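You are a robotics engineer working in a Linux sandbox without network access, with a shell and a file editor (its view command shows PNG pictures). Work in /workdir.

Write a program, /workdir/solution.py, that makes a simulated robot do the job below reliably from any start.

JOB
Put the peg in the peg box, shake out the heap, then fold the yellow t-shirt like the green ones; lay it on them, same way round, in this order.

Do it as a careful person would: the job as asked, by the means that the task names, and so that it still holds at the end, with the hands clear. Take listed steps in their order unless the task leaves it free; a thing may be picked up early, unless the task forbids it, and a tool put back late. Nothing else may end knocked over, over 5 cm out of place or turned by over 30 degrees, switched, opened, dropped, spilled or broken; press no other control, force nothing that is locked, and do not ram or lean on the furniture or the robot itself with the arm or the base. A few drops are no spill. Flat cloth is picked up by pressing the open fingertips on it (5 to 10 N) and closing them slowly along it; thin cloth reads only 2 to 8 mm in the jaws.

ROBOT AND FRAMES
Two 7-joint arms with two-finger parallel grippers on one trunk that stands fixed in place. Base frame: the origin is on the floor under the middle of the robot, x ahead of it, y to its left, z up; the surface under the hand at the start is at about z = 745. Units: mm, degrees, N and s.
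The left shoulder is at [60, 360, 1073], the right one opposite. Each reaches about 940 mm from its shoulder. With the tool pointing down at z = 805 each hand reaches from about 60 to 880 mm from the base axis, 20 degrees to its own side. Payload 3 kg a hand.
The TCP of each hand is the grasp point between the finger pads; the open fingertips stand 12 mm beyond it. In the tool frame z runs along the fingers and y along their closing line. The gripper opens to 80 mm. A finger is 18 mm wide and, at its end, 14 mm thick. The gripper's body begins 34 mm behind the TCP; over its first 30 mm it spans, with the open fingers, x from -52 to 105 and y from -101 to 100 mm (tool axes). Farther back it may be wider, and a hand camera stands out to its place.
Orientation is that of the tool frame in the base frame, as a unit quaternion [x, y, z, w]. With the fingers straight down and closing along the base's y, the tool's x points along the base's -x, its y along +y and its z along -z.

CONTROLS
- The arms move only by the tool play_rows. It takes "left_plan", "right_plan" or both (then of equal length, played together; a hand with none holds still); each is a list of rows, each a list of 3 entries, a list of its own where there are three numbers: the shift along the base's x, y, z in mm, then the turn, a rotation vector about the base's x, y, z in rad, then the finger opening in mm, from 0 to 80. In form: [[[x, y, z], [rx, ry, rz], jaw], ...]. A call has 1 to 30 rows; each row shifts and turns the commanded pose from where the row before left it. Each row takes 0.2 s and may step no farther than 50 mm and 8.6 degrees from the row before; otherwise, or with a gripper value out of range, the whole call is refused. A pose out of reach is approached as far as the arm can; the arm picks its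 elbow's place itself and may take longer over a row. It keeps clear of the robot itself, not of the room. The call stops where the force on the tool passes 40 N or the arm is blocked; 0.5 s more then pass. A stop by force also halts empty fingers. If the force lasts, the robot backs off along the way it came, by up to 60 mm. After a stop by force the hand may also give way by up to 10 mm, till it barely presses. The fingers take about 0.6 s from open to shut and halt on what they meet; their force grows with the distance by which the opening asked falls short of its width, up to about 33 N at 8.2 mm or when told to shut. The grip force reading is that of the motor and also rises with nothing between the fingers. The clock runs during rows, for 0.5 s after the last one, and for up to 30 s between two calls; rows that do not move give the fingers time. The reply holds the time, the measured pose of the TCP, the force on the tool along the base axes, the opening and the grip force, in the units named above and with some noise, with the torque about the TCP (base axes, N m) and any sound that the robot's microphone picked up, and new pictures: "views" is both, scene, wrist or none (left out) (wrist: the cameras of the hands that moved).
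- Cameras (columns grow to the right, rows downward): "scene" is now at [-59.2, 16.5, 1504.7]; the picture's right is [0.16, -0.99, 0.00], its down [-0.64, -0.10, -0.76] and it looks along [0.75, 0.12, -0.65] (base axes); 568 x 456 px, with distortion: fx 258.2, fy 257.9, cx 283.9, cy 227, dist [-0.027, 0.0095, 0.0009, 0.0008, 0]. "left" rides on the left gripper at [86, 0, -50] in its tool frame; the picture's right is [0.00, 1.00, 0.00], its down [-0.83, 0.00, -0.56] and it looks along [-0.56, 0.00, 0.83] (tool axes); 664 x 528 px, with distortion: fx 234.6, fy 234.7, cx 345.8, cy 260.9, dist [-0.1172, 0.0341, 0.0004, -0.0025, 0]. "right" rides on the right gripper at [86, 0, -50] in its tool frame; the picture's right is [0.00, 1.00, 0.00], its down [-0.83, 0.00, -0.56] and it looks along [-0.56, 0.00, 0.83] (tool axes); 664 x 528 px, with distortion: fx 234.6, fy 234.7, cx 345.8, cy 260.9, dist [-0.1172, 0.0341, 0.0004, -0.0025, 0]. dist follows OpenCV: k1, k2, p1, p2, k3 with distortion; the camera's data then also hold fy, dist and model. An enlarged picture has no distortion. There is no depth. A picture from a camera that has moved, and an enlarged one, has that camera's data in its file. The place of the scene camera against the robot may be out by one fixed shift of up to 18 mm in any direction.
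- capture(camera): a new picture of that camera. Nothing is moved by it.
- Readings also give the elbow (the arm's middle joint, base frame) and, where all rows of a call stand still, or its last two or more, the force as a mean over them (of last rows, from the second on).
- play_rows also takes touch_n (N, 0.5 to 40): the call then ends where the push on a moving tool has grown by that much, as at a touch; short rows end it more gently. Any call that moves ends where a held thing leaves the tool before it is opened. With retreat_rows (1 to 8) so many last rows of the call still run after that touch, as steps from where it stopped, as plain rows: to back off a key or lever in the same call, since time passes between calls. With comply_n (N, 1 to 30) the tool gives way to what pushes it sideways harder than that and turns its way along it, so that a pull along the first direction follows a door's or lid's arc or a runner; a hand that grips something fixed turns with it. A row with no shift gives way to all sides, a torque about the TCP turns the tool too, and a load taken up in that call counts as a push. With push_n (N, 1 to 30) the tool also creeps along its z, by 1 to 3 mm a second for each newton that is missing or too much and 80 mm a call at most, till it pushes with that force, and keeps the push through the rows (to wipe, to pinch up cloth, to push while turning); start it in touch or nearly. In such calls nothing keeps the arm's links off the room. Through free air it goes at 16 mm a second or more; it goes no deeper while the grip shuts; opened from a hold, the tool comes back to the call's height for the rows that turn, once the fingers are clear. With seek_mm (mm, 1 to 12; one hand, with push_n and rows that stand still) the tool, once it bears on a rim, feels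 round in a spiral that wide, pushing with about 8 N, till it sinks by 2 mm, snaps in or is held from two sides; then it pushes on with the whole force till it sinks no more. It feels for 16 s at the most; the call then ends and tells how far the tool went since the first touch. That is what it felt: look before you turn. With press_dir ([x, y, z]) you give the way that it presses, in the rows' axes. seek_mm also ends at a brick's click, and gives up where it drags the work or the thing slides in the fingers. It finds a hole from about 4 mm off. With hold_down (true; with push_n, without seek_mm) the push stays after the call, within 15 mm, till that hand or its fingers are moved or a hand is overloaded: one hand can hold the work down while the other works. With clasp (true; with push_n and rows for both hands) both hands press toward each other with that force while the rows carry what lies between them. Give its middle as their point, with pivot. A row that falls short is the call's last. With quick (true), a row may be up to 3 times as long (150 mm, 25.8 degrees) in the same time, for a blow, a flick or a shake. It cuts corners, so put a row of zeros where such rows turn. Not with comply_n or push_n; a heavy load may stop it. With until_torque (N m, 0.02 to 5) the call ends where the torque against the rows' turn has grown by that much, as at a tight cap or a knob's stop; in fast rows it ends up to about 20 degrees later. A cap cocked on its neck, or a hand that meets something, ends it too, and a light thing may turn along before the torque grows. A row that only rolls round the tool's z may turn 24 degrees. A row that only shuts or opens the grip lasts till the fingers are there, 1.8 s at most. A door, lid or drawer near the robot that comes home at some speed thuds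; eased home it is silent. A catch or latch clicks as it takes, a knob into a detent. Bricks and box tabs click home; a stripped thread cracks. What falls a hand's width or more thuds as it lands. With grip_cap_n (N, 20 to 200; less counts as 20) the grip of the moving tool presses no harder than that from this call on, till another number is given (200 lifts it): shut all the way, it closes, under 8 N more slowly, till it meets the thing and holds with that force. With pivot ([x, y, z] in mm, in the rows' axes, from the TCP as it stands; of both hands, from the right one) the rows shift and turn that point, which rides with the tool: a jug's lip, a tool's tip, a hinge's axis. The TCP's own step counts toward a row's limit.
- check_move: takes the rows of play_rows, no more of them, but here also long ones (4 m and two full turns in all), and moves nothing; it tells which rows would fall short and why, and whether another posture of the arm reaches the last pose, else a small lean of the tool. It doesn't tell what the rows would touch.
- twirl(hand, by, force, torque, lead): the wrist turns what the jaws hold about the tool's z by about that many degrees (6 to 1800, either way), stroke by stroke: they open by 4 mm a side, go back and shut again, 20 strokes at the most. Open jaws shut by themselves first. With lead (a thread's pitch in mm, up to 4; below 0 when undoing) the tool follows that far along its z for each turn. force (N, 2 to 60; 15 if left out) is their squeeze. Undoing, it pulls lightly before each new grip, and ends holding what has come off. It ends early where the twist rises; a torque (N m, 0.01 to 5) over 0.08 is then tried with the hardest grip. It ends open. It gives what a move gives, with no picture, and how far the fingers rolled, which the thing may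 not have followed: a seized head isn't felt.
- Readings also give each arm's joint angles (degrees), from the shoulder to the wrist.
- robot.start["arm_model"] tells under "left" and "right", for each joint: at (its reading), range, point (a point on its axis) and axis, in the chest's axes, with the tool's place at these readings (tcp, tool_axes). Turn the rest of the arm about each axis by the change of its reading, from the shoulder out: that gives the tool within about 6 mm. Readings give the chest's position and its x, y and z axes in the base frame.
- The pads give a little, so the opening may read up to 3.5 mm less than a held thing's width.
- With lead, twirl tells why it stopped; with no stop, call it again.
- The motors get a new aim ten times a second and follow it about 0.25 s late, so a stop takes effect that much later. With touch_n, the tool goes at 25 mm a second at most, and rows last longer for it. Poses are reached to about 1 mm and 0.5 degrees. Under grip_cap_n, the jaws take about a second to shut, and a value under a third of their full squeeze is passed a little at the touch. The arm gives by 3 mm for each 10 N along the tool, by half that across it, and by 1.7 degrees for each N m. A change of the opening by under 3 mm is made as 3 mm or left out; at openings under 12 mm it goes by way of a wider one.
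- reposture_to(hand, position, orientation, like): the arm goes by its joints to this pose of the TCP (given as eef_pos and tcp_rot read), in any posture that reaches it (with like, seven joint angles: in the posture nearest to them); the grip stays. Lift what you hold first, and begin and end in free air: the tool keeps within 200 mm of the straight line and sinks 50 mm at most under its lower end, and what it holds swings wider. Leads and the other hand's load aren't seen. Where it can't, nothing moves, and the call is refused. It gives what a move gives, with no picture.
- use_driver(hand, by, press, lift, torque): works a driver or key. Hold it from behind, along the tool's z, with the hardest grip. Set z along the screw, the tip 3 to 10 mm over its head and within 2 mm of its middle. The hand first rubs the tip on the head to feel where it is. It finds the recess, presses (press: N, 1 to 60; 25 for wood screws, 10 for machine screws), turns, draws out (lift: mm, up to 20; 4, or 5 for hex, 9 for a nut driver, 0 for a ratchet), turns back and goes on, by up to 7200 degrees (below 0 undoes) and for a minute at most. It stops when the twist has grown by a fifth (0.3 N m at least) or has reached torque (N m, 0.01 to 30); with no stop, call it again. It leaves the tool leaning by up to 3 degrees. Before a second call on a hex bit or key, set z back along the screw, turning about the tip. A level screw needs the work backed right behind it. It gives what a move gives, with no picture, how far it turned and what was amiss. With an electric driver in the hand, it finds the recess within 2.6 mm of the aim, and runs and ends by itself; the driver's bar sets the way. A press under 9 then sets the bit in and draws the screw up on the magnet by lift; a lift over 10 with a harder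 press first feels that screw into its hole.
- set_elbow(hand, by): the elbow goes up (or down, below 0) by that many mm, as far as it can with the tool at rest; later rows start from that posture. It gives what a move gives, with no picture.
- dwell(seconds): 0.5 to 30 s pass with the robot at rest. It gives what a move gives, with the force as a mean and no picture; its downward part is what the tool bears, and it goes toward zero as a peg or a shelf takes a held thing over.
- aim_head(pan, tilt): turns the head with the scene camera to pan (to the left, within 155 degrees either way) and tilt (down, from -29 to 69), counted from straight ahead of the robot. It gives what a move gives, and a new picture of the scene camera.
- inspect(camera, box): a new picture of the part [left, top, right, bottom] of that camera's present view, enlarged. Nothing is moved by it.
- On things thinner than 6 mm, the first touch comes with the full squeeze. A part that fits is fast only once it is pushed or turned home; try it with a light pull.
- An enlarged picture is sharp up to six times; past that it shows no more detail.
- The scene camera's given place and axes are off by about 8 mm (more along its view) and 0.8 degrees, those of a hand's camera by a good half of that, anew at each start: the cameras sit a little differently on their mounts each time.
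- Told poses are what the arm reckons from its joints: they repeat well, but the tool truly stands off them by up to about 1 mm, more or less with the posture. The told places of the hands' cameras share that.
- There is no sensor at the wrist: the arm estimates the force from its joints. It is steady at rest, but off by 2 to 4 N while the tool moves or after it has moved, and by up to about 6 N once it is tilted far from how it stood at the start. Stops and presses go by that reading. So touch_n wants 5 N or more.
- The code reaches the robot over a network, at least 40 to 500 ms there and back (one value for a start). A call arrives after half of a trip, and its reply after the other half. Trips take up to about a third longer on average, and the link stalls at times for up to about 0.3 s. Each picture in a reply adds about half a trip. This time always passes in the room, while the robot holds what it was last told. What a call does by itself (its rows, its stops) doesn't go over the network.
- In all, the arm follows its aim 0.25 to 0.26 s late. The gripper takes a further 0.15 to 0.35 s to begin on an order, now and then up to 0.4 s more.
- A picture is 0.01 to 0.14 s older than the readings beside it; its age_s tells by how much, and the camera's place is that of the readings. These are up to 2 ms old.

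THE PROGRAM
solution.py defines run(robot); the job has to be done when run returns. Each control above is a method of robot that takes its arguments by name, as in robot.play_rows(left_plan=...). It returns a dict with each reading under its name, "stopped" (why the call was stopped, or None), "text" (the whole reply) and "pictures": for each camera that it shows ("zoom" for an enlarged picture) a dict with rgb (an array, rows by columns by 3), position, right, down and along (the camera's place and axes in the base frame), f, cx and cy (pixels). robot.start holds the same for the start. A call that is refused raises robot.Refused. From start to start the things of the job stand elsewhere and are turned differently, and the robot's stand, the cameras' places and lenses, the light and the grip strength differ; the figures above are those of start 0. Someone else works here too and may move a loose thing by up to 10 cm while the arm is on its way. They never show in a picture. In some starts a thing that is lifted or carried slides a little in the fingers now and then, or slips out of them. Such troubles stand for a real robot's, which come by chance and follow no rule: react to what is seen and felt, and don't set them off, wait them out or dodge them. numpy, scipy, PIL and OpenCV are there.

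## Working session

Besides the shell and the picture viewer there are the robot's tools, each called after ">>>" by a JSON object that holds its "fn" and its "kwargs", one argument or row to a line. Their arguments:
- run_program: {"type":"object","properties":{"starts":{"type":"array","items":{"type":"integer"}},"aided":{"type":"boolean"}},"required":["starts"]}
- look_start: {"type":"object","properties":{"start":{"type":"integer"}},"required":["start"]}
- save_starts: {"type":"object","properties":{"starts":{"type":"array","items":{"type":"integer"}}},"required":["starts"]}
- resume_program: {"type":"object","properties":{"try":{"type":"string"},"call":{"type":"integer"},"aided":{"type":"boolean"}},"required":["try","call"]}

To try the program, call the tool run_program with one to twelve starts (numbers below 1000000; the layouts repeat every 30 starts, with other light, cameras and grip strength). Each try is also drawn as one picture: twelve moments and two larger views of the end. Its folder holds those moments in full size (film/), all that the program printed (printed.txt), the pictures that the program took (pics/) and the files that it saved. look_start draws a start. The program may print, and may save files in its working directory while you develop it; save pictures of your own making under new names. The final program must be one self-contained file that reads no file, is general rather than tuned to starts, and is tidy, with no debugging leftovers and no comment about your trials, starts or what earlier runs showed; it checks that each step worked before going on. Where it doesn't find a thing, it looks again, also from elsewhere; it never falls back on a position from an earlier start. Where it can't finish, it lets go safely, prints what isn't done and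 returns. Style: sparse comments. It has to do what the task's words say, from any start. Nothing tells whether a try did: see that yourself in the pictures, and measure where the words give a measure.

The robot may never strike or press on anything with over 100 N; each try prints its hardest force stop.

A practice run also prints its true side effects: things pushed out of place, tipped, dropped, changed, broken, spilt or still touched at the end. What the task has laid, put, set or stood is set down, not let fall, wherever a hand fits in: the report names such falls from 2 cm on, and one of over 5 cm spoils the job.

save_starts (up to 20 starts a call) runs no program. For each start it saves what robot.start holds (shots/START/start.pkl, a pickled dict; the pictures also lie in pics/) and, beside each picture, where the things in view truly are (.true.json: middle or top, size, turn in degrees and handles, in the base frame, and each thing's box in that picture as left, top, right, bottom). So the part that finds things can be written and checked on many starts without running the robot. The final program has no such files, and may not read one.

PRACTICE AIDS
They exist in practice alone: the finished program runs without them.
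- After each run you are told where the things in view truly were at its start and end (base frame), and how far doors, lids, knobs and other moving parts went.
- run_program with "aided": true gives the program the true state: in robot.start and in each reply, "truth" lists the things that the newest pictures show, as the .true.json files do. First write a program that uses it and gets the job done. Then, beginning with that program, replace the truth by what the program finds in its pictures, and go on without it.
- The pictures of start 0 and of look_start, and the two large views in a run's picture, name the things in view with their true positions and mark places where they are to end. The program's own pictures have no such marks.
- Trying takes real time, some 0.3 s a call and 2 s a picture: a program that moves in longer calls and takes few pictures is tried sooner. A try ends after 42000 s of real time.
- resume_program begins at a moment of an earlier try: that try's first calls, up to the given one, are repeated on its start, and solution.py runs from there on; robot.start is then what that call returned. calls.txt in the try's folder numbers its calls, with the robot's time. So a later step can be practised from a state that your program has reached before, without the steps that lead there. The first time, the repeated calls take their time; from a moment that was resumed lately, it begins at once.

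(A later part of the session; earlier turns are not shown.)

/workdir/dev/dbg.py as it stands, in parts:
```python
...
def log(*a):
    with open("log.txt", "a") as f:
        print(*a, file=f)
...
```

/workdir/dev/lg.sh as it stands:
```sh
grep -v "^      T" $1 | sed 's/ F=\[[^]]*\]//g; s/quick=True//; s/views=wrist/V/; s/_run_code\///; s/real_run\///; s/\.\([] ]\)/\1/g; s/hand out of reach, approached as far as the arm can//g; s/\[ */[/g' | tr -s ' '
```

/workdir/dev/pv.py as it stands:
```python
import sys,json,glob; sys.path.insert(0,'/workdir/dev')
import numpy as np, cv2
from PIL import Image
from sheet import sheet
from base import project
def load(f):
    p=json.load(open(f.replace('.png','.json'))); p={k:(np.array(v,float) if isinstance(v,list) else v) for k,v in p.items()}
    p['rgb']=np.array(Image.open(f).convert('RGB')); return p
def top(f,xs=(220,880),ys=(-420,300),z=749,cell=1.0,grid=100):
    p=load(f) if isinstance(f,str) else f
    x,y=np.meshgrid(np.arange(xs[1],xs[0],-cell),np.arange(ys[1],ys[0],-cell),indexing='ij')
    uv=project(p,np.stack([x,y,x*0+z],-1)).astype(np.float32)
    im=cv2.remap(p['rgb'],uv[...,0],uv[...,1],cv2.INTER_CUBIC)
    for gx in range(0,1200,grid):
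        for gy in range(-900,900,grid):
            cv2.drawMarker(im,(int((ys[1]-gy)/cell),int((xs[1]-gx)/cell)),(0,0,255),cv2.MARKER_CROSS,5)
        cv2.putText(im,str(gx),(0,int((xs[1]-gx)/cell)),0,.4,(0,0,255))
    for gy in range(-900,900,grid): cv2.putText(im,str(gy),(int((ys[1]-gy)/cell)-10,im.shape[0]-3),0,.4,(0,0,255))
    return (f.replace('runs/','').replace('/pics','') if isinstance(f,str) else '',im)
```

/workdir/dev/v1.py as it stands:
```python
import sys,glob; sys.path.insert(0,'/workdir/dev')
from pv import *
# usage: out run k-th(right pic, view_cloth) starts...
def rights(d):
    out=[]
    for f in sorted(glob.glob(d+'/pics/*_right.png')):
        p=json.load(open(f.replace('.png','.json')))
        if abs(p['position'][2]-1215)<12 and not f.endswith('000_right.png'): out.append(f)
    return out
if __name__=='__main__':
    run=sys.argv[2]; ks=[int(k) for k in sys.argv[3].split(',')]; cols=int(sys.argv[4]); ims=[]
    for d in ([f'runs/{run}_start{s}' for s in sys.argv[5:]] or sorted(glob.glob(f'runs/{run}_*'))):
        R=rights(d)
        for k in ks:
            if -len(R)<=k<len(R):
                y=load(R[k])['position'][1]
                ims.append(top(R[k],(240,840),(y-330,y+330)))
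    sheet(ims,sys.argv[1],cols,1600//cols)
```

View /workdir/out/a.png

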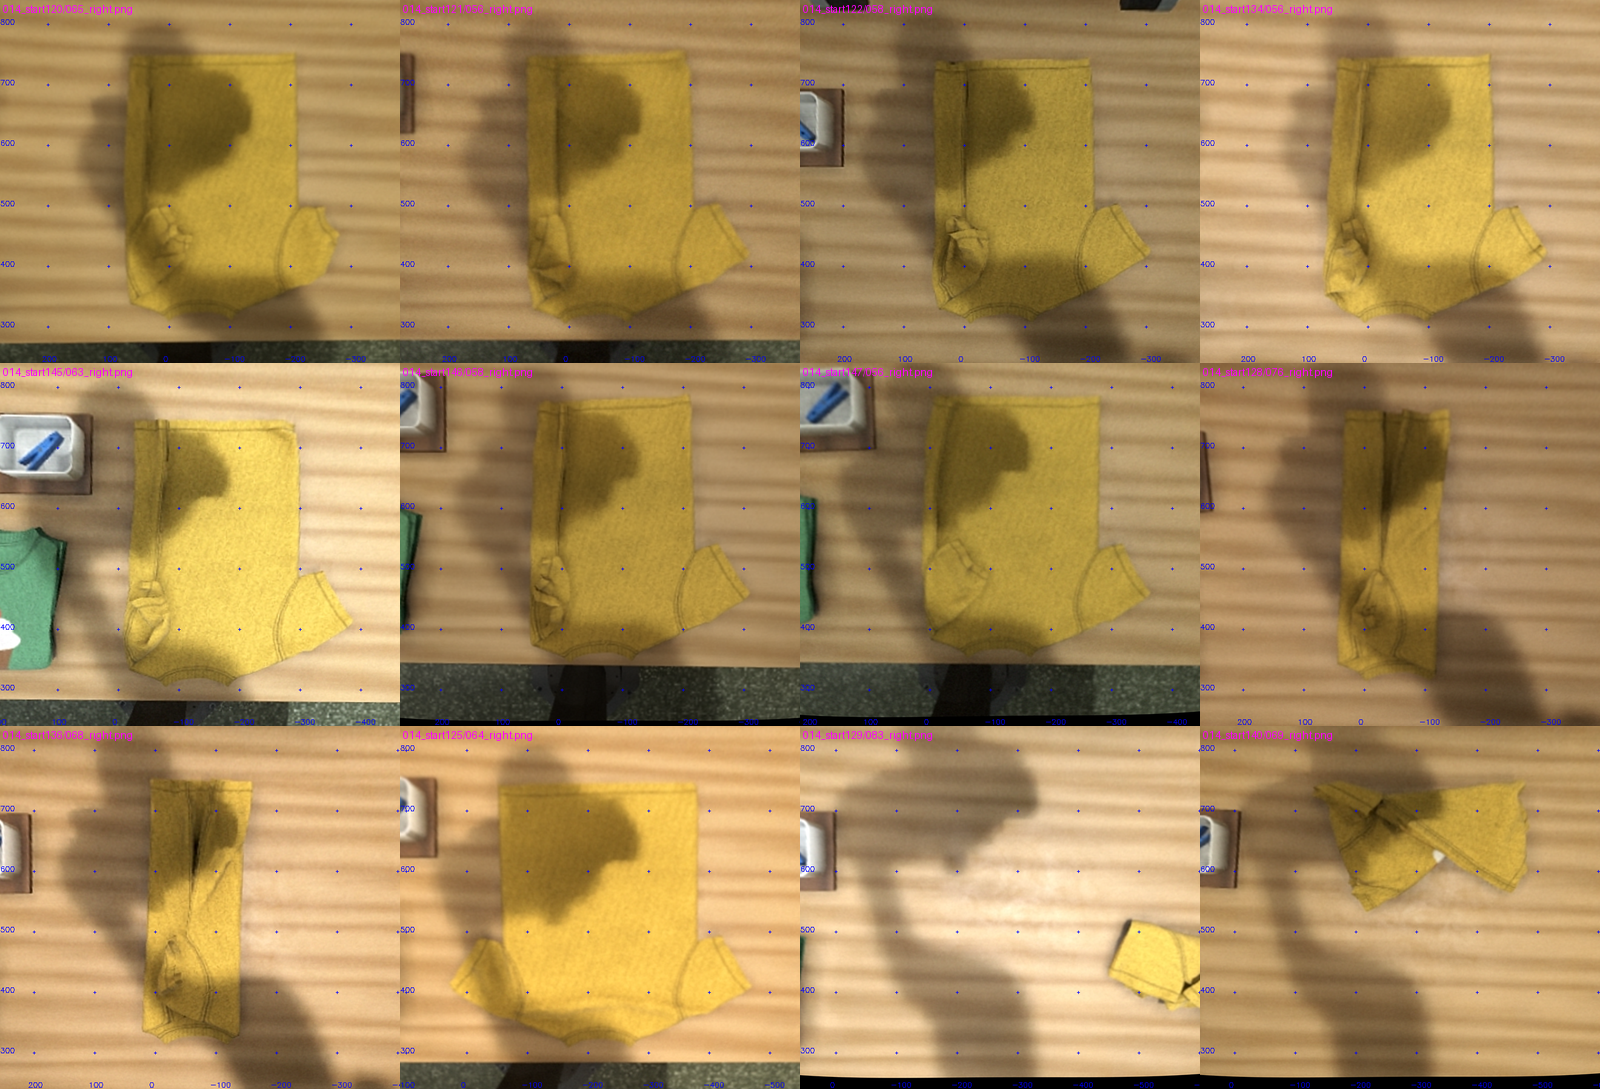

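```bash
cd /workdir && grep -n "def fold_side" -A62 dev/p4_old.py; cat dev/k1.py; cat dev/e5.py
```

```text
228:def fold_side(arms, cloth, frame, side, half, pull=0.0):
229-    """Fold one side in along a line that far from the middle, after pulling the shirt toward that side."""
230-    near = "left" if side > 0 else "right"
231-    far, out, yaw = OTHER[near], side * frame.u, frame.angle - 180
232-    waist = frame.at(0, 50 - LENGTH)
233-    spot = {near: sleeve_tip(cloth, frame, side) - 12 * out - 6 * frame.v, far: waist + (cloth.edge(waist, out) - 6) * out}
234-    if not pinch(arms, {h: (spot[h], yaw, (0, 0)) for h in HANDS}):
235-        put_down(arms)
236-        return False
237-    radius = {h: (spot[h] - frame.origin) @ out - DRAW - half - 3 for h in HANDS}
238-    twist = {h: arms.pose(h)[3] - yaw for h in HANDS}
239-
240-    def on_arc(hand, angle, lean=0):
241-        c, s = toward(angle)
242-        xy = spot[hand] + (pull + radius[hand] * (c - 1)) * out
243-        return tips_at(hand, xy, TABLE + 3 + 0.8 * radius[hand] * s + angle / 16, yaw + twist[hand] * c, lean * out)
244-
245-    steps = []
246-    if pull:
247-        steps.append({h: shifted(on_arc(h, 50), -pull * out) for h in HANDS})
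248-    steps += [{near: on_arc(near, min(a, 140), -a / 12), far: on_arc(far, a)} for a in (50, 80, 110, 140, 180)]
249-    arms.move(*steps, speed=45)
250-    note(arms, "side")
251-    let_go(arms, {far: -out}, 30)
252-    arms.move({far: pose_at(far, (540, arms.pose(far)[1] - side * 400), TABLE + 240, yaw), "speed": 110},
253-              {near: on_arc(near, 160, 5), "speed": 45}, {near: on_arc(near, 180, 20), "speed": 45})
254-    note(arms, "sleeve")
255-    let_go(arms, {near: -out}, 30)
256-    return True
257-
258-
259-def fold_length(arms, area, cloth, frame, half):
260-    """Fold the hem over onto the shoulders."""
261-    ahead, gap = Frame(frame.origin, frame.angle - 180), 2 * (half - 22)
262-    way = 1 if TUNE["flip"] else -1
263-    lines = {h: ahead.at(-SIDE[h] * gap / 2, LENGTH / 2) for h in HANDS}
264-    spot = {h: lines[h] + way * (cloth.edge(lines[h], way * ahead.v) - 8) * ahead.v for h in HANDS}
265-    if not pinch(arms, spots_abreast(spot, 0, area), push=9):
266-        put_down(arms)
267-        return False
268-    start = ahead.local((spot["left"] + spot["right"]) / 2)[1]
269-    pull = max(0, 385 - frame.origin[0] - DRAW) if way > 0 else 0
270-    end = pull + 2 * DRAW + 8 + TUNE["hem"] if way > 0 else LENGTH - 2 * DRAW - 8 + TUNE["hem"] - 10
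271-    middle, radius = (start + pull + end) / 2, (start + pull - end) / 2
272-    steps = [abreast(ahead, start, TABLE + 14, gap, 0, area), abreast(ahead, start + pull, TABLE + 22, gap, 0, area)]
273-    for angle in (25, 50, 75, 100, 125, 150, 168, 180):
274-        c, s = toward(angle)
275-        steps.append(abreast(ahead, middle + radius * c, TABLE + 8 + 0.75 * abs(radius) * s + angle / 15, gap, way * max(0, angle - 100) / 6, area))
276-    arms.move(*steps, speed=45)
277-    note(arms, "length")
278-    let_go(arms, dict.fromkeys(HANDS, -way * ahead.v))
279-    return True
280-
281-
282-def fold(arms, area, cloth, frame, width):
283-    half, done = width / 2, []
284-    for side in (1, -1):
285-        for _ in range(3):
286-            # The left hand must reach the right side's lower end afterwards.
287-            corner = frame.at(6 - HALF, 50 - LENGTH) - SHOULDER["left"][:2]
288-            short = -corner[1] - DRAW - math.sqrt(max(855 ** 2 - corner[0] ** 2, 0))
289-            pull = np.clip(short, 0, max(0, area.left - half - 40 - frame.origin[1])) if side > 0 and short > 10 else 0
290-            folded = fold_side(arms, cloth, frame, side, half, pull)

def run(robot):
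    R = Spy(robot); A = Arms(R)
    def report(tag, ok):
        L = A.last
        txt = [l for l in L["text"].split("\n") if "out of reach" in l or l.startswith("stopped")]
        log("NOTE", tag, ok, [[int(v) for v in L[h + "_joint angles"]] for h in HANDS], [t[45:150] for t in txt])
    def home():
        A.move({h: A.raised(h, TABLE + 150) for h in HANDS})
        A.move({"left": rest("left"), "right": pose_at("right", (600, -330), TABLE + 300, 0)}); A.tidy()
    y = truth(robot.start, "yellow t-shirt")[0]["centre"]
    part = 0 if abs(y[0] - 673) < 3 else 1
    log("NOTE part", part, y)
    if part == 0:
        for c, x0 in ((0, 310), (-70, 350), (-160, 275)):
            for yaw, lean in ((0, 0), (-60, 12)):
                home()
                l = np.array([x0 + 105, c - 238]); r = np.array([x0 + 393, c - 152])
                P = lambda z: {"left": tips_at("left", l, TABLE + z, yaw, lean * toward(yaw)), "right": tips_at("right", r, TABLE + z, 0)}
                A.move({"right": P(80)["right"], "left": pose_at("left", (l[0], c + 60), TABLE + 100, yaw)})
                ok = A.move(P(50), P(10)); report(f"swap c={c} x0={x0} yaw={yaw}", ok)
                ok = A.move({"left": tips_at("left", l + (0, 50), TABLE + 95, yaw, lean * toward(yaw)), "right": tips_at("right", r + (0, 15), TABLE + 35, 0)}); report("   arc", ok)
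    else:
        for c in (-110,):
            for rl, rr in ((0, 0), (0, -10), (6, -10), (10, -14)):
                home()
                P = lambda x, z, p: {h: tips_at(h, (x, c + 70 * SIDE[h]), TABLE + z, -90 * SIDE[h], (p, -(rl if h == "left" else rr))) for h in HANDS}
                ok = A.move(P(370, 70, 5), P(370, 10, 5)); report(f"abreast c={c} roll={rl},{rr}", ok)
                ok = A.move(P(310, 20, 5), speed=45); report("   pull", ok)
                ok = A.move(P(380, 120, 0), P(500, 160, 0), P(620, 120, -6), P(690, 40, -12), speed=45); report("   fold", ok)
def note(arms, what, *values):
    log("NOTE", what, *[np.round(v, 1).tolist() if not isinstance(v, (str, bool, np.bool_, type(None))) else v for v in values])
    R = arms.robot
    if what in ("hang", "lifted"):
        R.inspect(camera="scene", box=[150, 60, 510, 400])
    if what in ("length", "grip", "lifted", "laid", "hang"):
        R.capture(camera="left")
    if what in ("grip",):
        R.capture(camera="right")
    if arms.last["t"] > LIMIT.get(what, 400) or time.time() - T0 > 5400:
        raise Stuck("time cap " + what)

LIMIT = {"collar": 125, "flat": 145}
VARIANTS = [dict(shoulder=165, pitch=6, crease=True), dict(shoulder=165, pitch=10), dict(shoulder=155, pitch=6, crease=True, flip=False), dict(shoulder=155, pitch=10, flip=False)]
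LAYOUTS = {(773,-251):0,(765,-211):3,(729,-288):1,(746,-299):2,(713,-329):3,(844,-253):1,(779,-361):0,(810,-370):2,(673,-548):1,(830,-441):0,(802,-498):2,(814,-335):3}

def run(robot):
    R = Spy(robot); A = Arms(R)
    c = truth(robot.start, "yellow t-shirt")[0]["centre"]
    TUNE.update(VARIANTS[LAYOUTS[min(LAYOUTS, key=lambda k: dist(k, c[:2]))]]); log("TUNE", TUNE)
    pics = {**{h: A.picture(h) for h in HANDS}, "scene": robot.start["pictures"]["scene"]}
    box = find_box(pics["left"]) or find_box(pics["scene"])
    near, right = table_corner(pics["scene"])
    heap = Cloth(pics["right"], (740, right + 250), TABLE + 40).pts.mean(0)
    try:
        if not DRY:
            box = stow_peg(A, box.centre)
        pile = view_pile(A, find_pile(pics["scene"]).centre)
        near = table_corner(A.picture("left"))[0]
        area = Area(near, table_corner(pics["right"])[1], box, pile)
        log("AREA", area.near, area.left, area.mid, heap, "PILE", pile.centre, heading(pile.axis), pile.length, pile.width)
        cloth, frame = shake_out(A, area, heap) if DRY != 2 else dry_start(A, area)
        cloth = fold(A, area, cloth, frame, pile.width + 6)
        pile = view_pile(A, pile.centre)
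        for _ in range(2):
            if stack(A, area, cloth, pile):
                break
            cloth = view_cloth(A, cloth.pts.mean(0), TABLE + 10)
        A.look("left", pile.centre, 400, first=[{h: A.raised(h, TABLE + 160) for h in HANDS}], also={"right": rest("right"), "jaw": {"left": 80}})
        A.move({"left": rest("left") + [0, 150, 100, 0, 0, 0], "right": pose_at("right", pile.centre + (30, -200), TABLE + 110, 90, (0, 15))}, views="both")
    except Stuck as e:
        print("STUCK", e); log("STUCK", e)
        R.inspect(camera="scene", box=[150, 60, 510, 400])
DRY = 0
```

```bash
cd /workdir && for s in 136 145 147; do echo "== $s"; grep -A30 "NOTE flat" runs/014_start$s/log.txt | sed 's/quick=True//; s/views=wrist/V/; s/_run_code\///; s/\.\([] ]\)/\1/g; s/\[ */[/g; s/hand out of reach, approached as far as the arm can//g; s/{.top_z.*//; s/do_job\///' | tr -s ' ' | cut -c1-300 | head -$([ $s = 136 ] && echo 31 || echo 9); done
```

```text
== 136
NOTE flat [318.7, -69.5] -181.5 3.1 [231.6, 245.2]
 PP l [437 147] -2 [0 0] -> (757.7, 0, [0, 0])
 PP r [711 70] -2 [0 0] -> (757.7, 0, [0, 0])
#35 +2719 t=121.9 [fold/fold_side/pinch] rows=8 | l [437 146] 774.1 o=39.7 F=[-0 -1 1] q=[21, 20, 5, 148, -8, 11, 33] | r [710 71] 774.1 o=40.0 F=[0 1 1] q=[32, 67, 1, 55, -1, 57, 36]
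 T [[749, 73, 757], [743, -240, 753], [404, -308, 756], [434, 143, 746], [325, -68, 747]] 
#36 +3185 t=135.5 [fold/fold_side/pinch] rows=8 | l [437 146] 761.1 o=3.2 F=[-1 -3 10] q=[24, 23, 3, 147, -9, 9, 35] | r [711 70] 759.5 o=3.2 F=[-0 0 4] q=[32, 69, 1, 53, -2, 56, 35]
 T [[746, 78, 750], [756, -219, 756], [419, -304, 757], [434, 146, 752], [327, -65, 747]] 
#37 +3289 t=139.1 [fold/fold_side] rows=10 | l [431 -55] 828.1 o=3.2 F=[-1 -1 0] q=[23, 25, 23, 132, 6, 14, 36] | r [707 -25] 769.9 o=2.9 F=[1 -1 2] q=[26, 55, 1, 78, -1, 46, 29]
 T [[741, -15, 755], [756, -219, 756], [419, -304, 757], [427, -57, 819], [327, -65, 747]] 
#38 +3337 t=141.0 [fold/fold_side/let_go] rows=4 | r [706 -53] 846.8 o=29.9 F=[1 -0 -0] q=[24, 44, 1, 85, -1, 50, 27]
 T [[745, -41, 755], [756, -219, 756], [419, -304, 757], [427, -57, 819], [327, -65, 747]] 
#39 +3427 t=144.2 [fold/fold_side] rows=12 | l [431 -92] 775.8 o=3.2 F=[-0 -1 1] q=[52, 40, 1, 104, -16, 52, 63] | r [540 -453] 985.6 o=29.9 F=[-0 1 -1] q=[0, -3, -10, 136, 0, 47, -8]
 T [[745, -41, 755], [756, -219, 756], [419, -304, 757], [426, -89, 767], [327, -65, 747]] 
#40 +3477 t=146.2 [fold/fold_side/put_down/let_go] rows=4 | l [430 -120] 853.6 o=36.0 F=[-0 0 -0] q=[52, 34, 2, 100, -14, 62, 62]
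 T [[745, -41, 755], [756, -219, 756], [419, -304, 757], [430, -105, 760], [327, -65, 747]] 
#41 +3496 t=148.9 [fold/view_cloth/look] V rows=9 | l [520 390] 1034.7 o=79.8 F=[-1 -0 0] q=[21, -13, -24, 137, -7, 54, -43] | r [598 -65] 1142.7 o=80.0 F=[-0 1 2] q=[18, 21, 9, 77, 4, 96, 28]
 T [[745, -41, 755], [756, -219, 756], [419, -304, 757], [430, -105, 760], [327, -65, 747]] 
NOTE folded [1] 0 [322.4, -72.7] 181.4 3.6 [93.0, 89.0, 85.0, 83.0, 84.0]
#42 +3505 t=152.1 [fold/fold_side] rows=6 | l [426 -9] 875.4 o=79.8 F=[-2 -1 -0] q=[43, 13, 2, 133, -1, 32, -12] | r [714 -215] 845.2 o=80.0 F=[0 1 0] q=[11, 37, 0, 99, 0, 43, 11]
 T [[745, -41, 755], [756, -219, 756], [419, -304, 757], [430, -105, 760], [327, -65, 747]] 
 PP l [432 -297] -59 [6 -10] -> (759.3, 0, [6, -10])
 PP r [714 -215] 1 [0 0] -> (757.7, 0, [0, 0])
#43 +3516 t=155.5 [fold/fold_side/pinch] rows=7 | l [431 -296] 774.4 o=39.7 F=[-2 1 0] q=[58, 54, 2, 82, -3, 30, 4] | r [714 -217] 773.8 o=40.0 F=[0 1 0] q=[11, 45, 0, 97, 0, 37, 11]
 T [[745, -41, 755], [756, -219, 756], [419, -304, 757], [430, -105, 760], [327, -65, 747]] 
#44 +3708 t=164.4 [fold/fold_side/pinch] rows=8 | l [431 -295] 760.6 o=3.8 F=[-0 -0 3] q=[58, 56, 1, 83, -4, 28, 4] | r [714 -214] 759.5 o=2.6 F=[-1 -1 4] q=[12, 47, 0, 96, -1, 36, 11]
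 T [[750, -57, 756], [739, -234, 750], [429, -295, 758], [432, -112, 760], [331, -68, 747]] 
#45 +3781 t=167.6 [fold/fold_side] rows=11 | l [425 -30] 773.2 o=3.8 F=[-1 -2 2] q=[32, 30, 13, 133, 10, 8, -25] | r [711 -117] 769.2 o=2.6 F=[-1 1 2] q=[19, 49, 1, 89, -1, 40, 19]
 T [[749, -58, 756], [738, -134, 759], [424, -30, 770], [435, -107, 757], [331, -68, 747]] 
#46 +3814 t=170.3 [fold/fold_side/put_down/let_go] rows=4 | l [424 -2] 851.2 o=35.7 F=[-1 -0 -0] q=[26, 15, 18, 140, 12, 17, -27] | r [711 -90] 846.6 o=35.7 F=[-0 3 -1] q=[21, 43, 1, 88, -1, 48, 21]
 T [[749, -58, 756], [746, -102, 768], [418, -30, 777], [435, -108, 756], [332, -67, 747]] 
#47 +3821 t=173.7 [fold/view_cloth/look] V rows=8 | l [520 390] 1034.9 o=80.0 F=[-2 -1 -0] q=[-1, -12, -2, 137, 0, 54, -48] | r [602 -74] 1141.7 o=80.0 F=[2 0 1] q=[21, 21, 5, 77, 5, 96, 26]
== 145
NOTE flat [316.6, -223.0] -179.8 3.7 [245.9, 241.3]
 PP l [419 11] 0 [0 0] -> (757.7, 0, [0, 0])
 PP r [704 -72] 0 [0 0] -> (757.7, 0, [0, 0])
#41 +2484 t=116.5 [fold/fold_side/pinch] rows=9 | l [420 10] 773.5 o=40.0 F=[-1 1 -1] q=[30, 27, 11, 134, -16, 19, 56] | r [705 -73] 773.6 o=40.0 F=[0 -0 -1] q=[33, 51, -11, 85, 12, 43, 16]
 T [[737, -68, 758], [736, -373, 751], [408, -459, 750], [404, 18, 752], [318, -221, 747]] 
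#42 +2977 t=130.1 [fold/fold_side/pinch] rows=8 | l [420 11] 759.8 o=3.3 F=[-1 2 4] q=[31, 29, 10, 134, -17, 17, 57] | r [705 -72] 759.6 o=3.0 F=[0 0 2] q=[33, 53, -11, 85, 13, 41, 16]
 T [[730, -56, 758], [746, -356, 751], [417, -455, 753], [406, 11, 758], [322, -215, 747]] 
#43 +3058 t=132.5 [fold/fold_side] rows=14 | l [419 -40] 867.6 o=3.3 F=[1 1 -0] q=[24, 17, 22, 134, -2, 25, 48] | r [704 -45] 800.7 o=3.0 F=[-0 3 0] q=[35, 50, -12, 83, 13, 47, 18] TEXT ['left : row 9 (row 9: the arm would meet the other arm; short by 11.0 mm and 0.0 degrees)']
 T [[731, -31, 798], [736, -281, 751], [407, -368, 754], [405, -39, 866], [319, -125, 747]] 
== 147
NOTE flat [357.0, -169.3] -180.4 2.1 [243.5, 241.6]
 PP l [459 62] 0 [0 0] -> (757.7, 0, [0, 0])
 PP r [746 -22] 0 [0 0] -> (757.7, 0, [0, 0])
#35 +2785 t=122.9 [fold/fold_side/pinch] rows=8 | l [460 61] 774.0 o=39.5 F=[-0 1 1] q=[24, 26, 10, 135, -14, 19, 46] | r [746 -22] 772.8 o=40.0 F=[0 -0 1] q=[31, 63, -8, 62, 9, 54, 22]
 T [[776, -14, 758], [787, -329, 748], [450, -409, 755], [446, 67, 758], [361, -172, 747]] 
#36 +3258 t=136.2 [fold/fold_side/pinch] rows=8 | l [460 61] 759.6 o=3.6 F=[-1 0 4] q=[24, 29, 9, 134, -15, 16, 47] | r [746 -21] 759.8 o=2.8 F=[-1 -1 4] q=[31, 65, -8, 61, 9, 53, 22]
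 T [[758, -20, 767], [795, -313, 747], [459, -403, 757], [444, 62, 762], [361, -166, 747]] 
#37 +3335 t=138.5 [fold/fold_side] rows=13 | l [459 -20] 865.0 o=3.4 F=[-2 3 0] q=[21, 19, 20, 130, -2, 26, 42] | r [745 -25] 800.4 o=2.8 F=[-0 0 -0] q=[32, 60, -10, 65, 10, 55, 21] TEXT ['left : row 8 (row 8: the arm would meet the other arm; short by 7.0 mm and 0.0 degrees)']
 T [[756, -24, 808], [783, -274, 748], [448, -351, 757], [442, -20, 868], [356, -110, 747]] 
```

```bash
cd /workdir && cat > dev/dur.py <<'E'
import sys,re,glob,collections
tot=collections.defaultdict(list)
for f in sorted(glob.glob(f'runs/{sys.argv[1]}_*/log.txt')):
    pr,pt=0,0
    for l in open(f):
        m=re.match(r'#(\d+) \+(\d+) t=([\d.]+) \[(.*?)\] (.*)',l)
        if m:
            r,t=int(m[2]),float(m[3]); who='/'.join(m[4].split('/')[-2:])
            o=re.findall(r' o=([\d.]+)',l)
            if who.endswith('pinch') and o and float(o[0])<15: who+=' SHUT'
            if 'reposture' in l: who='reposture'
            tot[who].append((t-pt,r-pr)); pr,pt=r,t
n=len(glob.glob(f'runs/{sys.argv[1]}_*/log.txt'))
for k,v in sorted(tot.items(),key=lambda kv:-sum(x[1] for x in kv[1]))[:22]:
    print(f'{k:36s} n={len(v):3d} real/try={sum(x[1] for x in v)/n:5.0f} sim:',' '.join(f'{x[0]:.1f}' for x in v[:14]))
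E
python3 dev/dur.py 014; cat dev/fake.py dev/mock.py; grep -h -A3 reposture runs/014_*/log.txt | grep -v "^      T" | cut -c1-330 | head -8
```

```text
draw_out/pinch SHUT                  n= 28 real/try=  598 sim: 3.6 8.5 4.2 4.1 12.9 8.6 13.0 10.1 3.5 4.5 3.1 7.9 3.3 3.8
fold_side/pinch SHUT                 n= 11 real/try=  358 sim: 13.9 8.5 12.9 8.8 9.9 13.2 13.6 8.9 13.6 13.5 13.3
pinch_end/pinch SHUT                 n= 12 real/try=  353 sim: 13.6 3.7 17.7 8.3 12.9 12.9 9.5 13.2 9.0 9.0 18.1 8.3
draw_out/trail                       n= 17 real/try=  343 sim: 5.5 5.4 5.8 5.6 6.1 6.1 6.9 6.2 6.4 5.8 6.5 6.7 6.3 6.9
open_heap/trail                      n= 12 real/try=  303 sim: 5.7 5.7 5.8 6.6 6.8 5.9 5.6 5.8 6.6 5.5 5.7 5.7
draw_out/look                        n= 29 real/try=  263 sim: 2.4 3.2 2.8 2.7 3.7 3.2 1.9 1.9 3.9 1.7 1.8 3.2 2.5 1.9
put_down/let_go                      n= 53 real/try=  257 sim: 2.1 2.1 2.6 1.5 2.0 1.9 1.8 1.4 2.1 2.7 2.3 1.6 2.1 3.0
flatten/lay_flat                     n= 20 real/try=  252 sim: 3.5 4.9 3.5 5.4 4.5 5.6 3.6 5.0 3.9 5.0 3.5 4.6 4.6 5.6
draw_out/spread                      n= 11 real/try=  174 sim: 5.0 5.8 5.8 6.3 6.0 4.9 5.8 5.9 5.7 5.8 5.9
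do_job/open_heap                     n= 12 real/try=  151 sim: 4.5 4.4 4.8 5.0 6.1 4.9 4.3 5.0 4.4 4.4 4.6 4.6
draw_out/pinch                       n= 28 real/try=  148 sim: 1.8 2.6 2.5 2.7 2.0 2.9 2.0 3.0 3.0 3.6 4.0 2.8 1.9 2.0
fold/fold_side                       n= 14 real/try=   84 sim: 1.7 2.7 2.2 2.8 3.5 4.8 2.2 3.6 3.2 3.2 3.2 2.4 2.0 2.3
view_cloth/look                      n= 64 real/try=   81 sim: 2.5 2.1 2.5 3.2 2.4 2.5 2.1 3.4 3.2 2.3 3.6 2.4 2.8 2.8
stow_peg/pick_peg                    n= 75 real/try=   51 sim: 1.9 1.1 2.2 2.7 1.0 2.0 1.5 2.6 2.4 1.2 2.5 1.0 2.9 2.1
<genexpr>/place_peg                  n= 48 real/try=   38 sim: 1.7 3.1 1.2 1.1 1.6 3.4 1.2 1.2 2.1 3.6 1.4 1.4 2.1 3.7
flatten/put_down                     n=  6 real/try=   37 sim: 1.2 1.5 1.3 1.4 2.5 1.6
pinch_end/pinch                      n= 12 real/try=   21 sim: 3.5 3.4 4.8 4.3 4.4 4.4 4.2 3.5 3.5 3.4 3.4 3.5
survey/look                          n= 27 real/try=   19 sim: 2.0 1.8 2.0 2.4 1.9 2.2 3.0 2.9 2.1 2.2 1.9 2.2 1.9 3.0
fold_side/pinch                      n= 11 real/try=   18 sim: 3.4 3.0 3.8 3.8 3.6 3.3 3.8 3.4 3.2 3.2 3.6
flatten/draw_out                     n= 17 real/try=   17 sim: 3.1 3.5 3.2 3.8 4.3 2.7 3.1 3.5 2.8 3.1 4.0 2.8 3.6 3.6
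fold_side/put_down                   n=  8 real/try=   16 sim: 0.9 0.8 1.0 1.3 0.9 0.7 0.8 0.8
flatten/spread_by_hem                n=  1 real/try=   16 sim: 6.3

class Fake:
    """Paints a scripted paper shirt into the wrist pictures, to exercise the motions."""
    def __init__(s, robot, stage):
        s.r = robot; s.start = robot.start; s.Refused = robot.Refused; s.stage = stage
        s.g = truth(robot.start, "folded green t-shirt")
        p = find_pile(robot.start["pictures"]["scene"])
        s.g = Frame(s.g[0]["centre"][:2], s.g[0]["yaw"] + 90) if s.g else Frame(p.centre, heading(p.axis))
        s.corner = table_corner(robot.start["pictures"]["scene"])
        G = np.mgrid[-260:260:2., -430:4:2.].reshape(2, -1).T; a = np.abs(G[:, 0])
        s.flat = G[(G[:, 1] < top_edge(a)) & (G[:, 1] > -423) & ((a < 158) | (G[:, 1] > -170) & (G[:, 1] + 97 > (a - 250) * 1.6))]
        c = np.array(truth(robot.start, "yellow t-shirt")[0]["centre"][:2])
        s.P = c + (G + [0, 200])[np.linalg.norm(G + [0, 200], axis=1) < 90]
        s.jaw = dict.fromkeys(HANDS, 80); s.grab = {}; s.drop = {}; s.far = 0
    def strip(s, a, way, n):
        f = Frame(a, heading(way)); G = np.mgrid[-50:50:2., 0:n:2.].reshape(2, -1).T; G = G[np.abs(G[:, 0]) < n - G[:, 1]]
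        s.P = f.at(G[:, 0], G[:, 1])
    def place(s, P, a, b):
        l, r = s.drop["left"], s.drop["right"]
        u, v = Frame((a + b) / 2, heading(a - b)).local(P)
        s.P = Frame((l + r) / 2, heading(l - r)).at(u, v)
    def fold(s, P, o, n):
        d = (P - o) @ n
        return P - 2 * np.outer(np.maximum(d, 0), n)
    def released(s):
        if s.stage == 0: s.strip(s.drop["right"], (0, 1), 300)
        elif s.stage == 1:
            a, b = np.array([-150., -415]), np.array([208., -150])
            n = unit(a - b); s.place(s.fold(s.flat, a, np.array([-n[1], n[0]])), b, a)
        elif s.stage == 2:
            u = HALF; s.place(s.flat, np.array([u, top_edge(u) - 10]), np.array([-u, top_edge(u) - 10]))
        elif s.stage < 5:
            h = "right"; n = np.array({3: (0, 1), 4: (0, -1)}[s.stage], float)
            pull = max(0, max((p - s.grab[h]) @ n for p in s.path[h]) + 17); pull *= pull > 18
            s.P = s.fold(s.P + pull * n, (s.grab[h] + pull * n + s.drop[h]) / 2 - (12 - 7 * (pull > 0)) * n, n)
        elif s.stage == 5:
            s.P = s.fold(s.P, np.array([s.P[:, 0].max() - 212, 0]), np.array([-1., 0]))
        else:
            s.P = s.g.at(*Frame(Rect(s.P, 2).centre, 0).local(s.P))
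        s.stage += 1
    def paint(s, pic):
        im = np.zeros_like(pic["rgb"]); im[:] = (60, 70, 55)
        def poly(P, z, col):
            P = np.concatenate([np.linspace(a, b, 30) for a, b in zip(P, np.roll(P, -1, 0))])
            cv2.fillPoly(im, [project(pic, np.c_[P, np.full(len(P), z)]).clip(-3000, 3000).astype(np.int32)], col)
        H, W = im.shape[:2]; K = np.array([[pic["f"], 0, pic["cx"]], [0, pic["fy"], pic["cy"]], [0, 0, 1]])
        if not hasattr(s, "rays"):
            s.rays = cv2.undistortPoints(np.mgrid[:H, :W][::-1].reshape(2, -1).T.astype(float)[:, None], K, np.array(pic["dist"]))[:, 0]
        d = np.outer(s.rays[:, 0], pic["right"]) + np.outer(s.rays[:, 1], pic["down"]) + pic["along"]
        on = lambda z: (np.array(pic["position"]) + d * ((z - pic["position"][2]) / np.minimum(d[:, 2:], -1e-3)))[:, :2]
        px = im.reshape(-1, 3); w = on(745) - s.corner
        px[(w > 0).all(1) & (w < (800, 1200)).all(1)] = (190, 152, 103)
        u, v = s.g.local(on(775)); px[(abs(u) < 90) & (abs(v) < 108)] = (60, 120, 70); px[(abs(u) < 30) & (abs(v + 50) < 20)] = (210, 210, 200)
        m = np.zeros((700, 1000), np.uint8); ij = ((s.P + (0, 1000)) / 2).round().astype(int).clip(0, (699, 999)); m[ij[:, 0], ij[:, 1]] = 1
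        m = ndi.binary_closing(m, np.ones((3, 3))); ij = ((on(749) + (0, 1000)) / 2).round().astype(int).clip(0, (699, 999))
        if s.stage > 6: ij = ((on(797) + (0, 1000)) / 2).round().astype(int).clip(0, (699, 999))
        px[m[ij[:, 0], ij[:, 1]]] = (200, 165, 55)
        if s.stage > 5: px[np.linalg.norm(on(749) - s.P.mean(0), axis=1) < 30] = (210, 210, 200)
        return dict(pic, rgb=px.reshape(im.shape))
    def __getattr__(s, name):
        def call(**kw):
            before = getattr(s, "rep", s.start)
            rep = dict(getattr(s.r, name)(**kw))
            if "left_eef_pos" not in rep or name in ("capture", "inspect"): return rep
            s.rep = rep
            for h in HANDS:
                tip = (rep[h + "_eef_pos"] + Rot.from_quat(rep[h + "_tcp_rot"]).apply([0, 0, 12]))[:2]
                old = (before[h + "_eef_pos"] + Rot.from_quat(before[h + "_tcp_rot"]).apply([0, 0, 12]))[:2]
                if h + "_plan" in kw:
                    j = kw[h + "_plan"][-1][2]
                    if j == 0 and s.jaw[h] > 0: s.grab[h] = tip; s.__dict__.setdefault("path", {})[h] = [tip]
                    elif j == 0: s.path[h] += list(old + np.cumsum([r[0][:2] for r in kw[h + "_plan"]], 0))
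                    opened = j > 0 and s.jaw[h] == 0
                    s.jaw[h] = j
                    if opened:
                        s.drop[h] = old
                        if min(s.jaw.values()) > 0: s.released()
                if s.jaw[h] == 0: rep[h + "_opening"] = 3.0
            if s.stage == 1 and kw.get("views") and s.jaw["left"] == 0: s.strip(np.array(rep["left_eef_pos"][:2]), (90, -560), 470)
            if s.stage == 5 and kw.get("views") and s.jaw["left"] == 0: s.P = s.P + (min(0, rep["left_eef_pos"][0] + 175 - s.P[:, 0].max()), 0)
            rep["pictures"] = {c: s.paint(p) if c in HANDS else p for c, p in rep.get("pictures", {}).items()} if kw.get("views") else {}
            return rep
        if name in ("rep", "rays", "path"): raise AttributeError(name)
        return call

mount_error = lambda *a: np.zeros(3)
def stow_peg(arms, near):
    box = find_box(arms.picture("left")) or find_box(arms.last["pictures"]["scene"])
    arms.look("left", near, 330)
    return box
real_run = run
def run(robot):
    real_run(Fake(robot, 0))
"""Smoke test: static pictures, ideal arms."""
import sys, pickle, json, importlib.util, numpy as np, copy
from scipy.spatial.transform import Rotation as Rot
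class Refused(Exception): pass
class Mock:
    Refused=Refused
    def __init__(s,k,M):
        s.M=M; s.start=pickle.load(open(f'/workdir/shots/{k}/start.pkl','rb')); T={}
        for c in ['scene','left','right']:
            for t in json.load(open(f'/workdir/shots/{k}/pics/000_{c}.true.json'))['things']: T.setdefault(t['name'],t)
        s.start['truth']=list(T.values()); s.s=dict(s.start); s.s['pictures']=dict(s.s['pictures'],zoom=s.s['pictures']['scene']); s.s['text']=''
    def play_rows(s,quick=False,views=None,**kw):
        for h in('left','right'):
            P=kw.get(h+'_plan')
            if P is None: continue
            assert 1<=len(P)<=30; json.dumps(P)
            p=np.array(s.s[h+'_eef_pos']); q=Rot.from_quat(s.s[h+'_tcp_rot'])
            for d,w,j in P:
                assert np.linalg.norm(d)<=(150 if quick else 50) and np.degrees(np.linalg.norm(w))<=(25.8 if quick else 8.6) and 0<=j<=80,(d,w,j)
                assert not(quick and 'push_n' in kw)
                p=p+d; q=Rot.from_rotvec(w)*q
                z=q.apply([0,0,1]); e=p-207*z-s.M.SHOULDER[h]; st=np.linalg.norm(e-88*s.M.unit(e-(e@z)*z))
                if not 215<st<712: s.M.log('   REACH',h,p,round(st))
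            s.s[h+'_eef_pos']=p.round(1).tolist(); s.s[h+'_tcp_rot']=q.as_quat().tolist(); s.s[h+'_opening']=max(j,4); n=len(P)
        s.s['pictures']=dict(s.s['pictures'])
        for h in('left','right'):
            q=Rot.from_quat(s.s[h+'_tcp_rot'])
            s.s['pictures'][h]=dict(s.s['pictures'][h],position=s.s[h+'_eef_pos']+q.apply([86,0,-50]),right=q.apply([0,1,0]),down=q.apply([-.828,0,-.561]),along=q.apply([-.561,0,.828]))
        s.s['t']=round(s.s['t']+n*.2+.8,1)
        return dict(s.s)
    def capture(s,**k): return dict(s.s)
    inspect=aim_head=reposture_to=capture
if __name__=='__main__':
    spec=importlib.util.spec_from_file_location('sol','/workdir/solution.py'); M=importlib.util.module_from_spec(spec); spec.loader.exec_module(M)
    for k in sys.argv[1:]:
        m=Mock(int(k),M); M.run(m); print('END',k,m.s['t'])
#54 +3788 t=189.3 [do_job/fold/view_cloth/tidy] reposture_to hand=left position=[520.2, 391.3, 1035.0] orientation=[0.383, 0.924, -0.001, 0.002] like=[-3.8909175480453206, -10, 0, 130, 0, 60, -48.91914284568033]
NOTE folded [1, -1] 0 [325.5, -35.4] 178.2 4.3 [80.0, 78.0, 80.0, 79.0, 79.0, 79.0, 77.0, 75.0, 80.0, 89.0]
NOTE again
--
#29 +1682 t=80.3 [do_job/flatten/view_cloth/tidy] reposture_to hand=right position=[643.4, -271.4, 1142.0] orientation=[0.002, 0.989, 0.001, -0.149] like=[-8.635430226753561, -10, 0, 130, 0, 60, -8.867162082810529]
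NOTE state None 36036.0 False 4.3 19.1 3
#30 +1690 t=83.4 [do_job/flatten/draw_out]  quick=True rows=7 | l [470. 392.] 1004.9 o=80.1 F=[-0. -0.  0.] q=[2, -18, -7, 149, -3, 49, -46] | r [ 407. -687.] 884.1 o=80.1 F=[-0. -2. -0.] q=[-18, 7, -24, 141, 5, 31, -126]
```

```bash
cd /workdir && for s in 129 140; do echo "== $s"; sh dev/lg.sh runs/014_start$s/log.txt | grep -A22 "NOTE area" | sed 's/do_job\///; s/flatten\///' | cut -c1-230; done
```

```text
== 129
NOTE area 224.0 6.0 [590.0, -351.0] [315.0, -272.0] [403.0, 141.0] 180.0 224.0
#14 +146 t=32.1 [view_cloth/look] V rows=6 | l [520 390] 1035.2 o=80.1 q=[5, -12, -8, 138, -2, 54, -46] | r [725 -541] 1051.8 o=80.1 q=[-9, 40, -7, 60, 0, 95, -15]
#15 +293 t=37.0 [open_heap] rows=11 | r [679 -551] 814.9 o=4.2 q=[-23, 37, 6, 104, -6, 38, -102]
#16 +581 t=42.9 [open_heap/trail] rows=25 | r [524 -564] 785.7 o=3.9 q=[-26, 25, 2, 134, -3, 20, 33]
#17 +662 t=45.0 [open_heap/put_down/let_go] rows=4 | r [524 -564] 863.1 o=35.8 q=[-27, 13, 3, 136, -1, 30, 32]
#18 +673 t=47.2 [view_cloth/look] V rows=7 | l [520 390] 1034.8 o=80.1 q=[5, -12, -8, 137, -2, 54, -47] | r [658 -351] 1142.4 o=80.1 q=[-12, 19, 16, 79, -4, 98, 4]
NOTE state None 32972.0 False 9.3 26.7 0
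#19 +683 t=49.9 [draw_out] rows=5 | l [470 390] 1005.3 o=80.1 q=[4, -18, -8, 149, -3, 49, -46] | r [542 -586] 884.5 o=80.1 q=[-27, 14, 2, 131, 0, 35, 40]
 PP r [542 -586] 115 [0 0] -> (757.7, 0, [0, 0])
#20 +716 t=53.9 [draw_out/pinch] rows=14 | r [542 -586] 773.7 o=40.0 q=[-51, 32, 23, 127, -29, 25, -120]
#21 +863 t=57.0 [draw_out/pinch] rows=8 | r [544 -587] 761.2 o=5.3 q=[-50, 34, 21, 127, -30, 23, -118]
#22 +1148 t=63.1 [draw_out/trail] rows=26 | r [419 -682] 836.5 o=4.8 q=[-71, 16, 27, 140, -17, 26, -109]
#23 +1344 t=66.3 [draw_out/look] V rows=11 | l [441 -266] 1052.0 o=80.1 q=[46, 43, 23, 59, -21, 86, -12]
 PP l [464 -431] -97 [0 0] -> None
#24 +1424 t=68.2 [draw_out/look] V rows=3 | l [441 -265] 1052.0 o=80.1 q=[46, 43, 23, 59, -21, 86, -12]
 PP l [462 -445] -98 [0 0] -> None
#25 +1493 t=70.1 [draw_out/look] V rows=3 | l [442 -265] 1052.1 o=80.1 q=[47, 43, 23, 58, -21, 86, -12]
 PP l [460 -459] -98 [0 0] -> None
#26 +1546 t=71.3 [put_down] rows=1 | r [419 -681] 817.9 o=4.8 q=[-69, 19, 24, 140, -21, 23, -106]
#27 +1644 t=73.5 [put_down/let_go] rows=4 | r [418 -682] 895.3 o=35.8 q=[-74, 6, 32, 141, -6, 33, -116]
#28 +1675 t=77.4 [view_cloth/look] V rows=11 | l [520 389] 1035.2 o=80.1 q=[1, -12, -4, 138, -1, 54, -47] | r [643 -271] 1142.0 o=80.1 q=[-33, 25, 53, 82, -14, 98, 19]
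#29 +1682 t=80.3 [view_cloth/tidy] reposture_to hand=right position=[643.4, -271.4, 1142.0] orientation=[0.002, 0.989, 0.001, -0.149] like=[-8.635430226753561, -10, 0, 130, 0, 60, -8.867162082810529]
NOTE state None 36036.0 False 4.3 19.1 3
== 140
NOTE area 232.0 6.0 [590.0, -351.0] [315.0, -272.0] [405.0, 185.6] 181.7 221.1
#14 +132 t=31.9 [view_cloth/look] V rows=6 | l [520 390] 1034.8 o=80.0 q=[6, -12, -10, 138, -2, 54, -46] | r [758 -545] 1051.9 o=80.0 q=[-8, 38, -8, 64, 0, 82, -15]
#15 +251 t=36.3 [open_heap] rows=10 | r [773 -564] 814.8 o=4.5 q=[-21, 53, 7, 75, -7, 51, -102]
#16 +591 t=42.9 [open_heap/trail] rows=25 | r [532 -564] 785.3 o=4.0 q=[-18, 25, -3, 133, 4, 21, 27]
#17 +668 t=45.6 [open_heap/put_down/let_go] rows=4 | r [532 -564] 863.0 o=36.0 q=[-17, 14, -5, 134, 3, 30, 29]
#18 +678 t=47.8 [view_cloth/look] V rows=7 | l [520 390] 1035.2 o=80.0 q=[6, -12, -10, 138, -2, 54, -46] | r [658 -352] 1141.6 o=80.0 q=[-5, 19, 7, 79, -1, 97, 2]
NOTE state None 34692.0 False 8.4 26.9 0
#19 +690 t=50.6 [draw_out] rows=7 | l [470 390] 1004.5 o=80.0 q=[5, -18, -9, 149, -4, 49, -45] | r [540 -592] 884.6 o=80.0 q=[-29, 14, 3, 130, -1, 34, -125]
 PP r [540 -593] 100 [0 0] -> (757.7, 0, [0, 0])
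#20 +746 t=53.3 [draw_out/pinch] rows=4 | r [539 -594] 774.3 o=40.0 q=[-28, 29, 2, 128, -3, 21, -123]
#21 +1141 t=61.4 [draw_out/pinch] rows=8 | r [541 -593] 761.5 o=8.5 q=[-29, 31, 2, 128, -3, 20, -123]
#22 +1480 t=68.1 [draw_out/trail] rows=26 | r [420 -680] 836.8 o=4.3 q=[-37, 14, -4, 140, 2, 24, -123]
#23 +1611 t=71.2 [draw_out/look] V rows=11 | l [442 -260] 1051.7 o=80.0 q=[45, 40, 22, 64, -20, 82, -12]
 PP l [462 -445] -89 [0 0] -> None
#24 +1700 t=73.0 [draw_out/look] V rows=3 | l [444 -259] 1052.7 o=80.0 q=[46, 40, 22, 63, -20, 83, -12]
 PP l [462 -460] -89 [0 0] -> None
#25 +1775 t=74.9 [draw_out/look] V rows=3 | l [444 -260] 1052.3 o=80.0 q=[46, 40, 22, 63, -20, 83, -12]
 PP l [462 -473] -87 [0 0] -> None
#26 +1886 t=77.4 [put_down] rows=1 | r [419 -681] 816.3 o=4.3 q=[-37, 17, -3, 140, 2, 21, -123]
#27 +1954 t=79.4 [put_down/let_go] rows=4 | r [419 -681] 893.8 o=36.3 q=[-37, 6, -4, 141, 1, 33, -122]
#28 +1986 t=83.2 [view_cloth/look] V rows=11 | l [520 390] 1034.5 o=80.0 q=[5, -12, -9, 137, -2, 54, -47] | r [643 -271] 1142.4 o=79.7 q=[-9, 18, 20, 82, -2, 97, 11]
NOTE state None 37392.0 False 3.7 18.2 3
#29 +1995 t=86.8 [draw_out] rows=7 | l [470 392] 1005.6 o=80.0 q=[4, -18, -9, 148, -3, 49, -46] | r [400 -698] 885.0 o=79.7 q=[-38, 7, -6, 141, 1, 31, -110]
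```

```bash
cd /workdir && sed -i 's/top(R\[k\],(240,840),(y-330,y+330))/top(R[k],(240,840),(y-330-SH,y+330-SH))/; s/^if __name__==.__main__.:/import os; SH=int(os.environ.get("SH",0))\nif __name__=="__main__":/' dev/v1.py && SH=80 python3 dev/v1.py out/a.png 014 0 4
```

```text
(no output)
```

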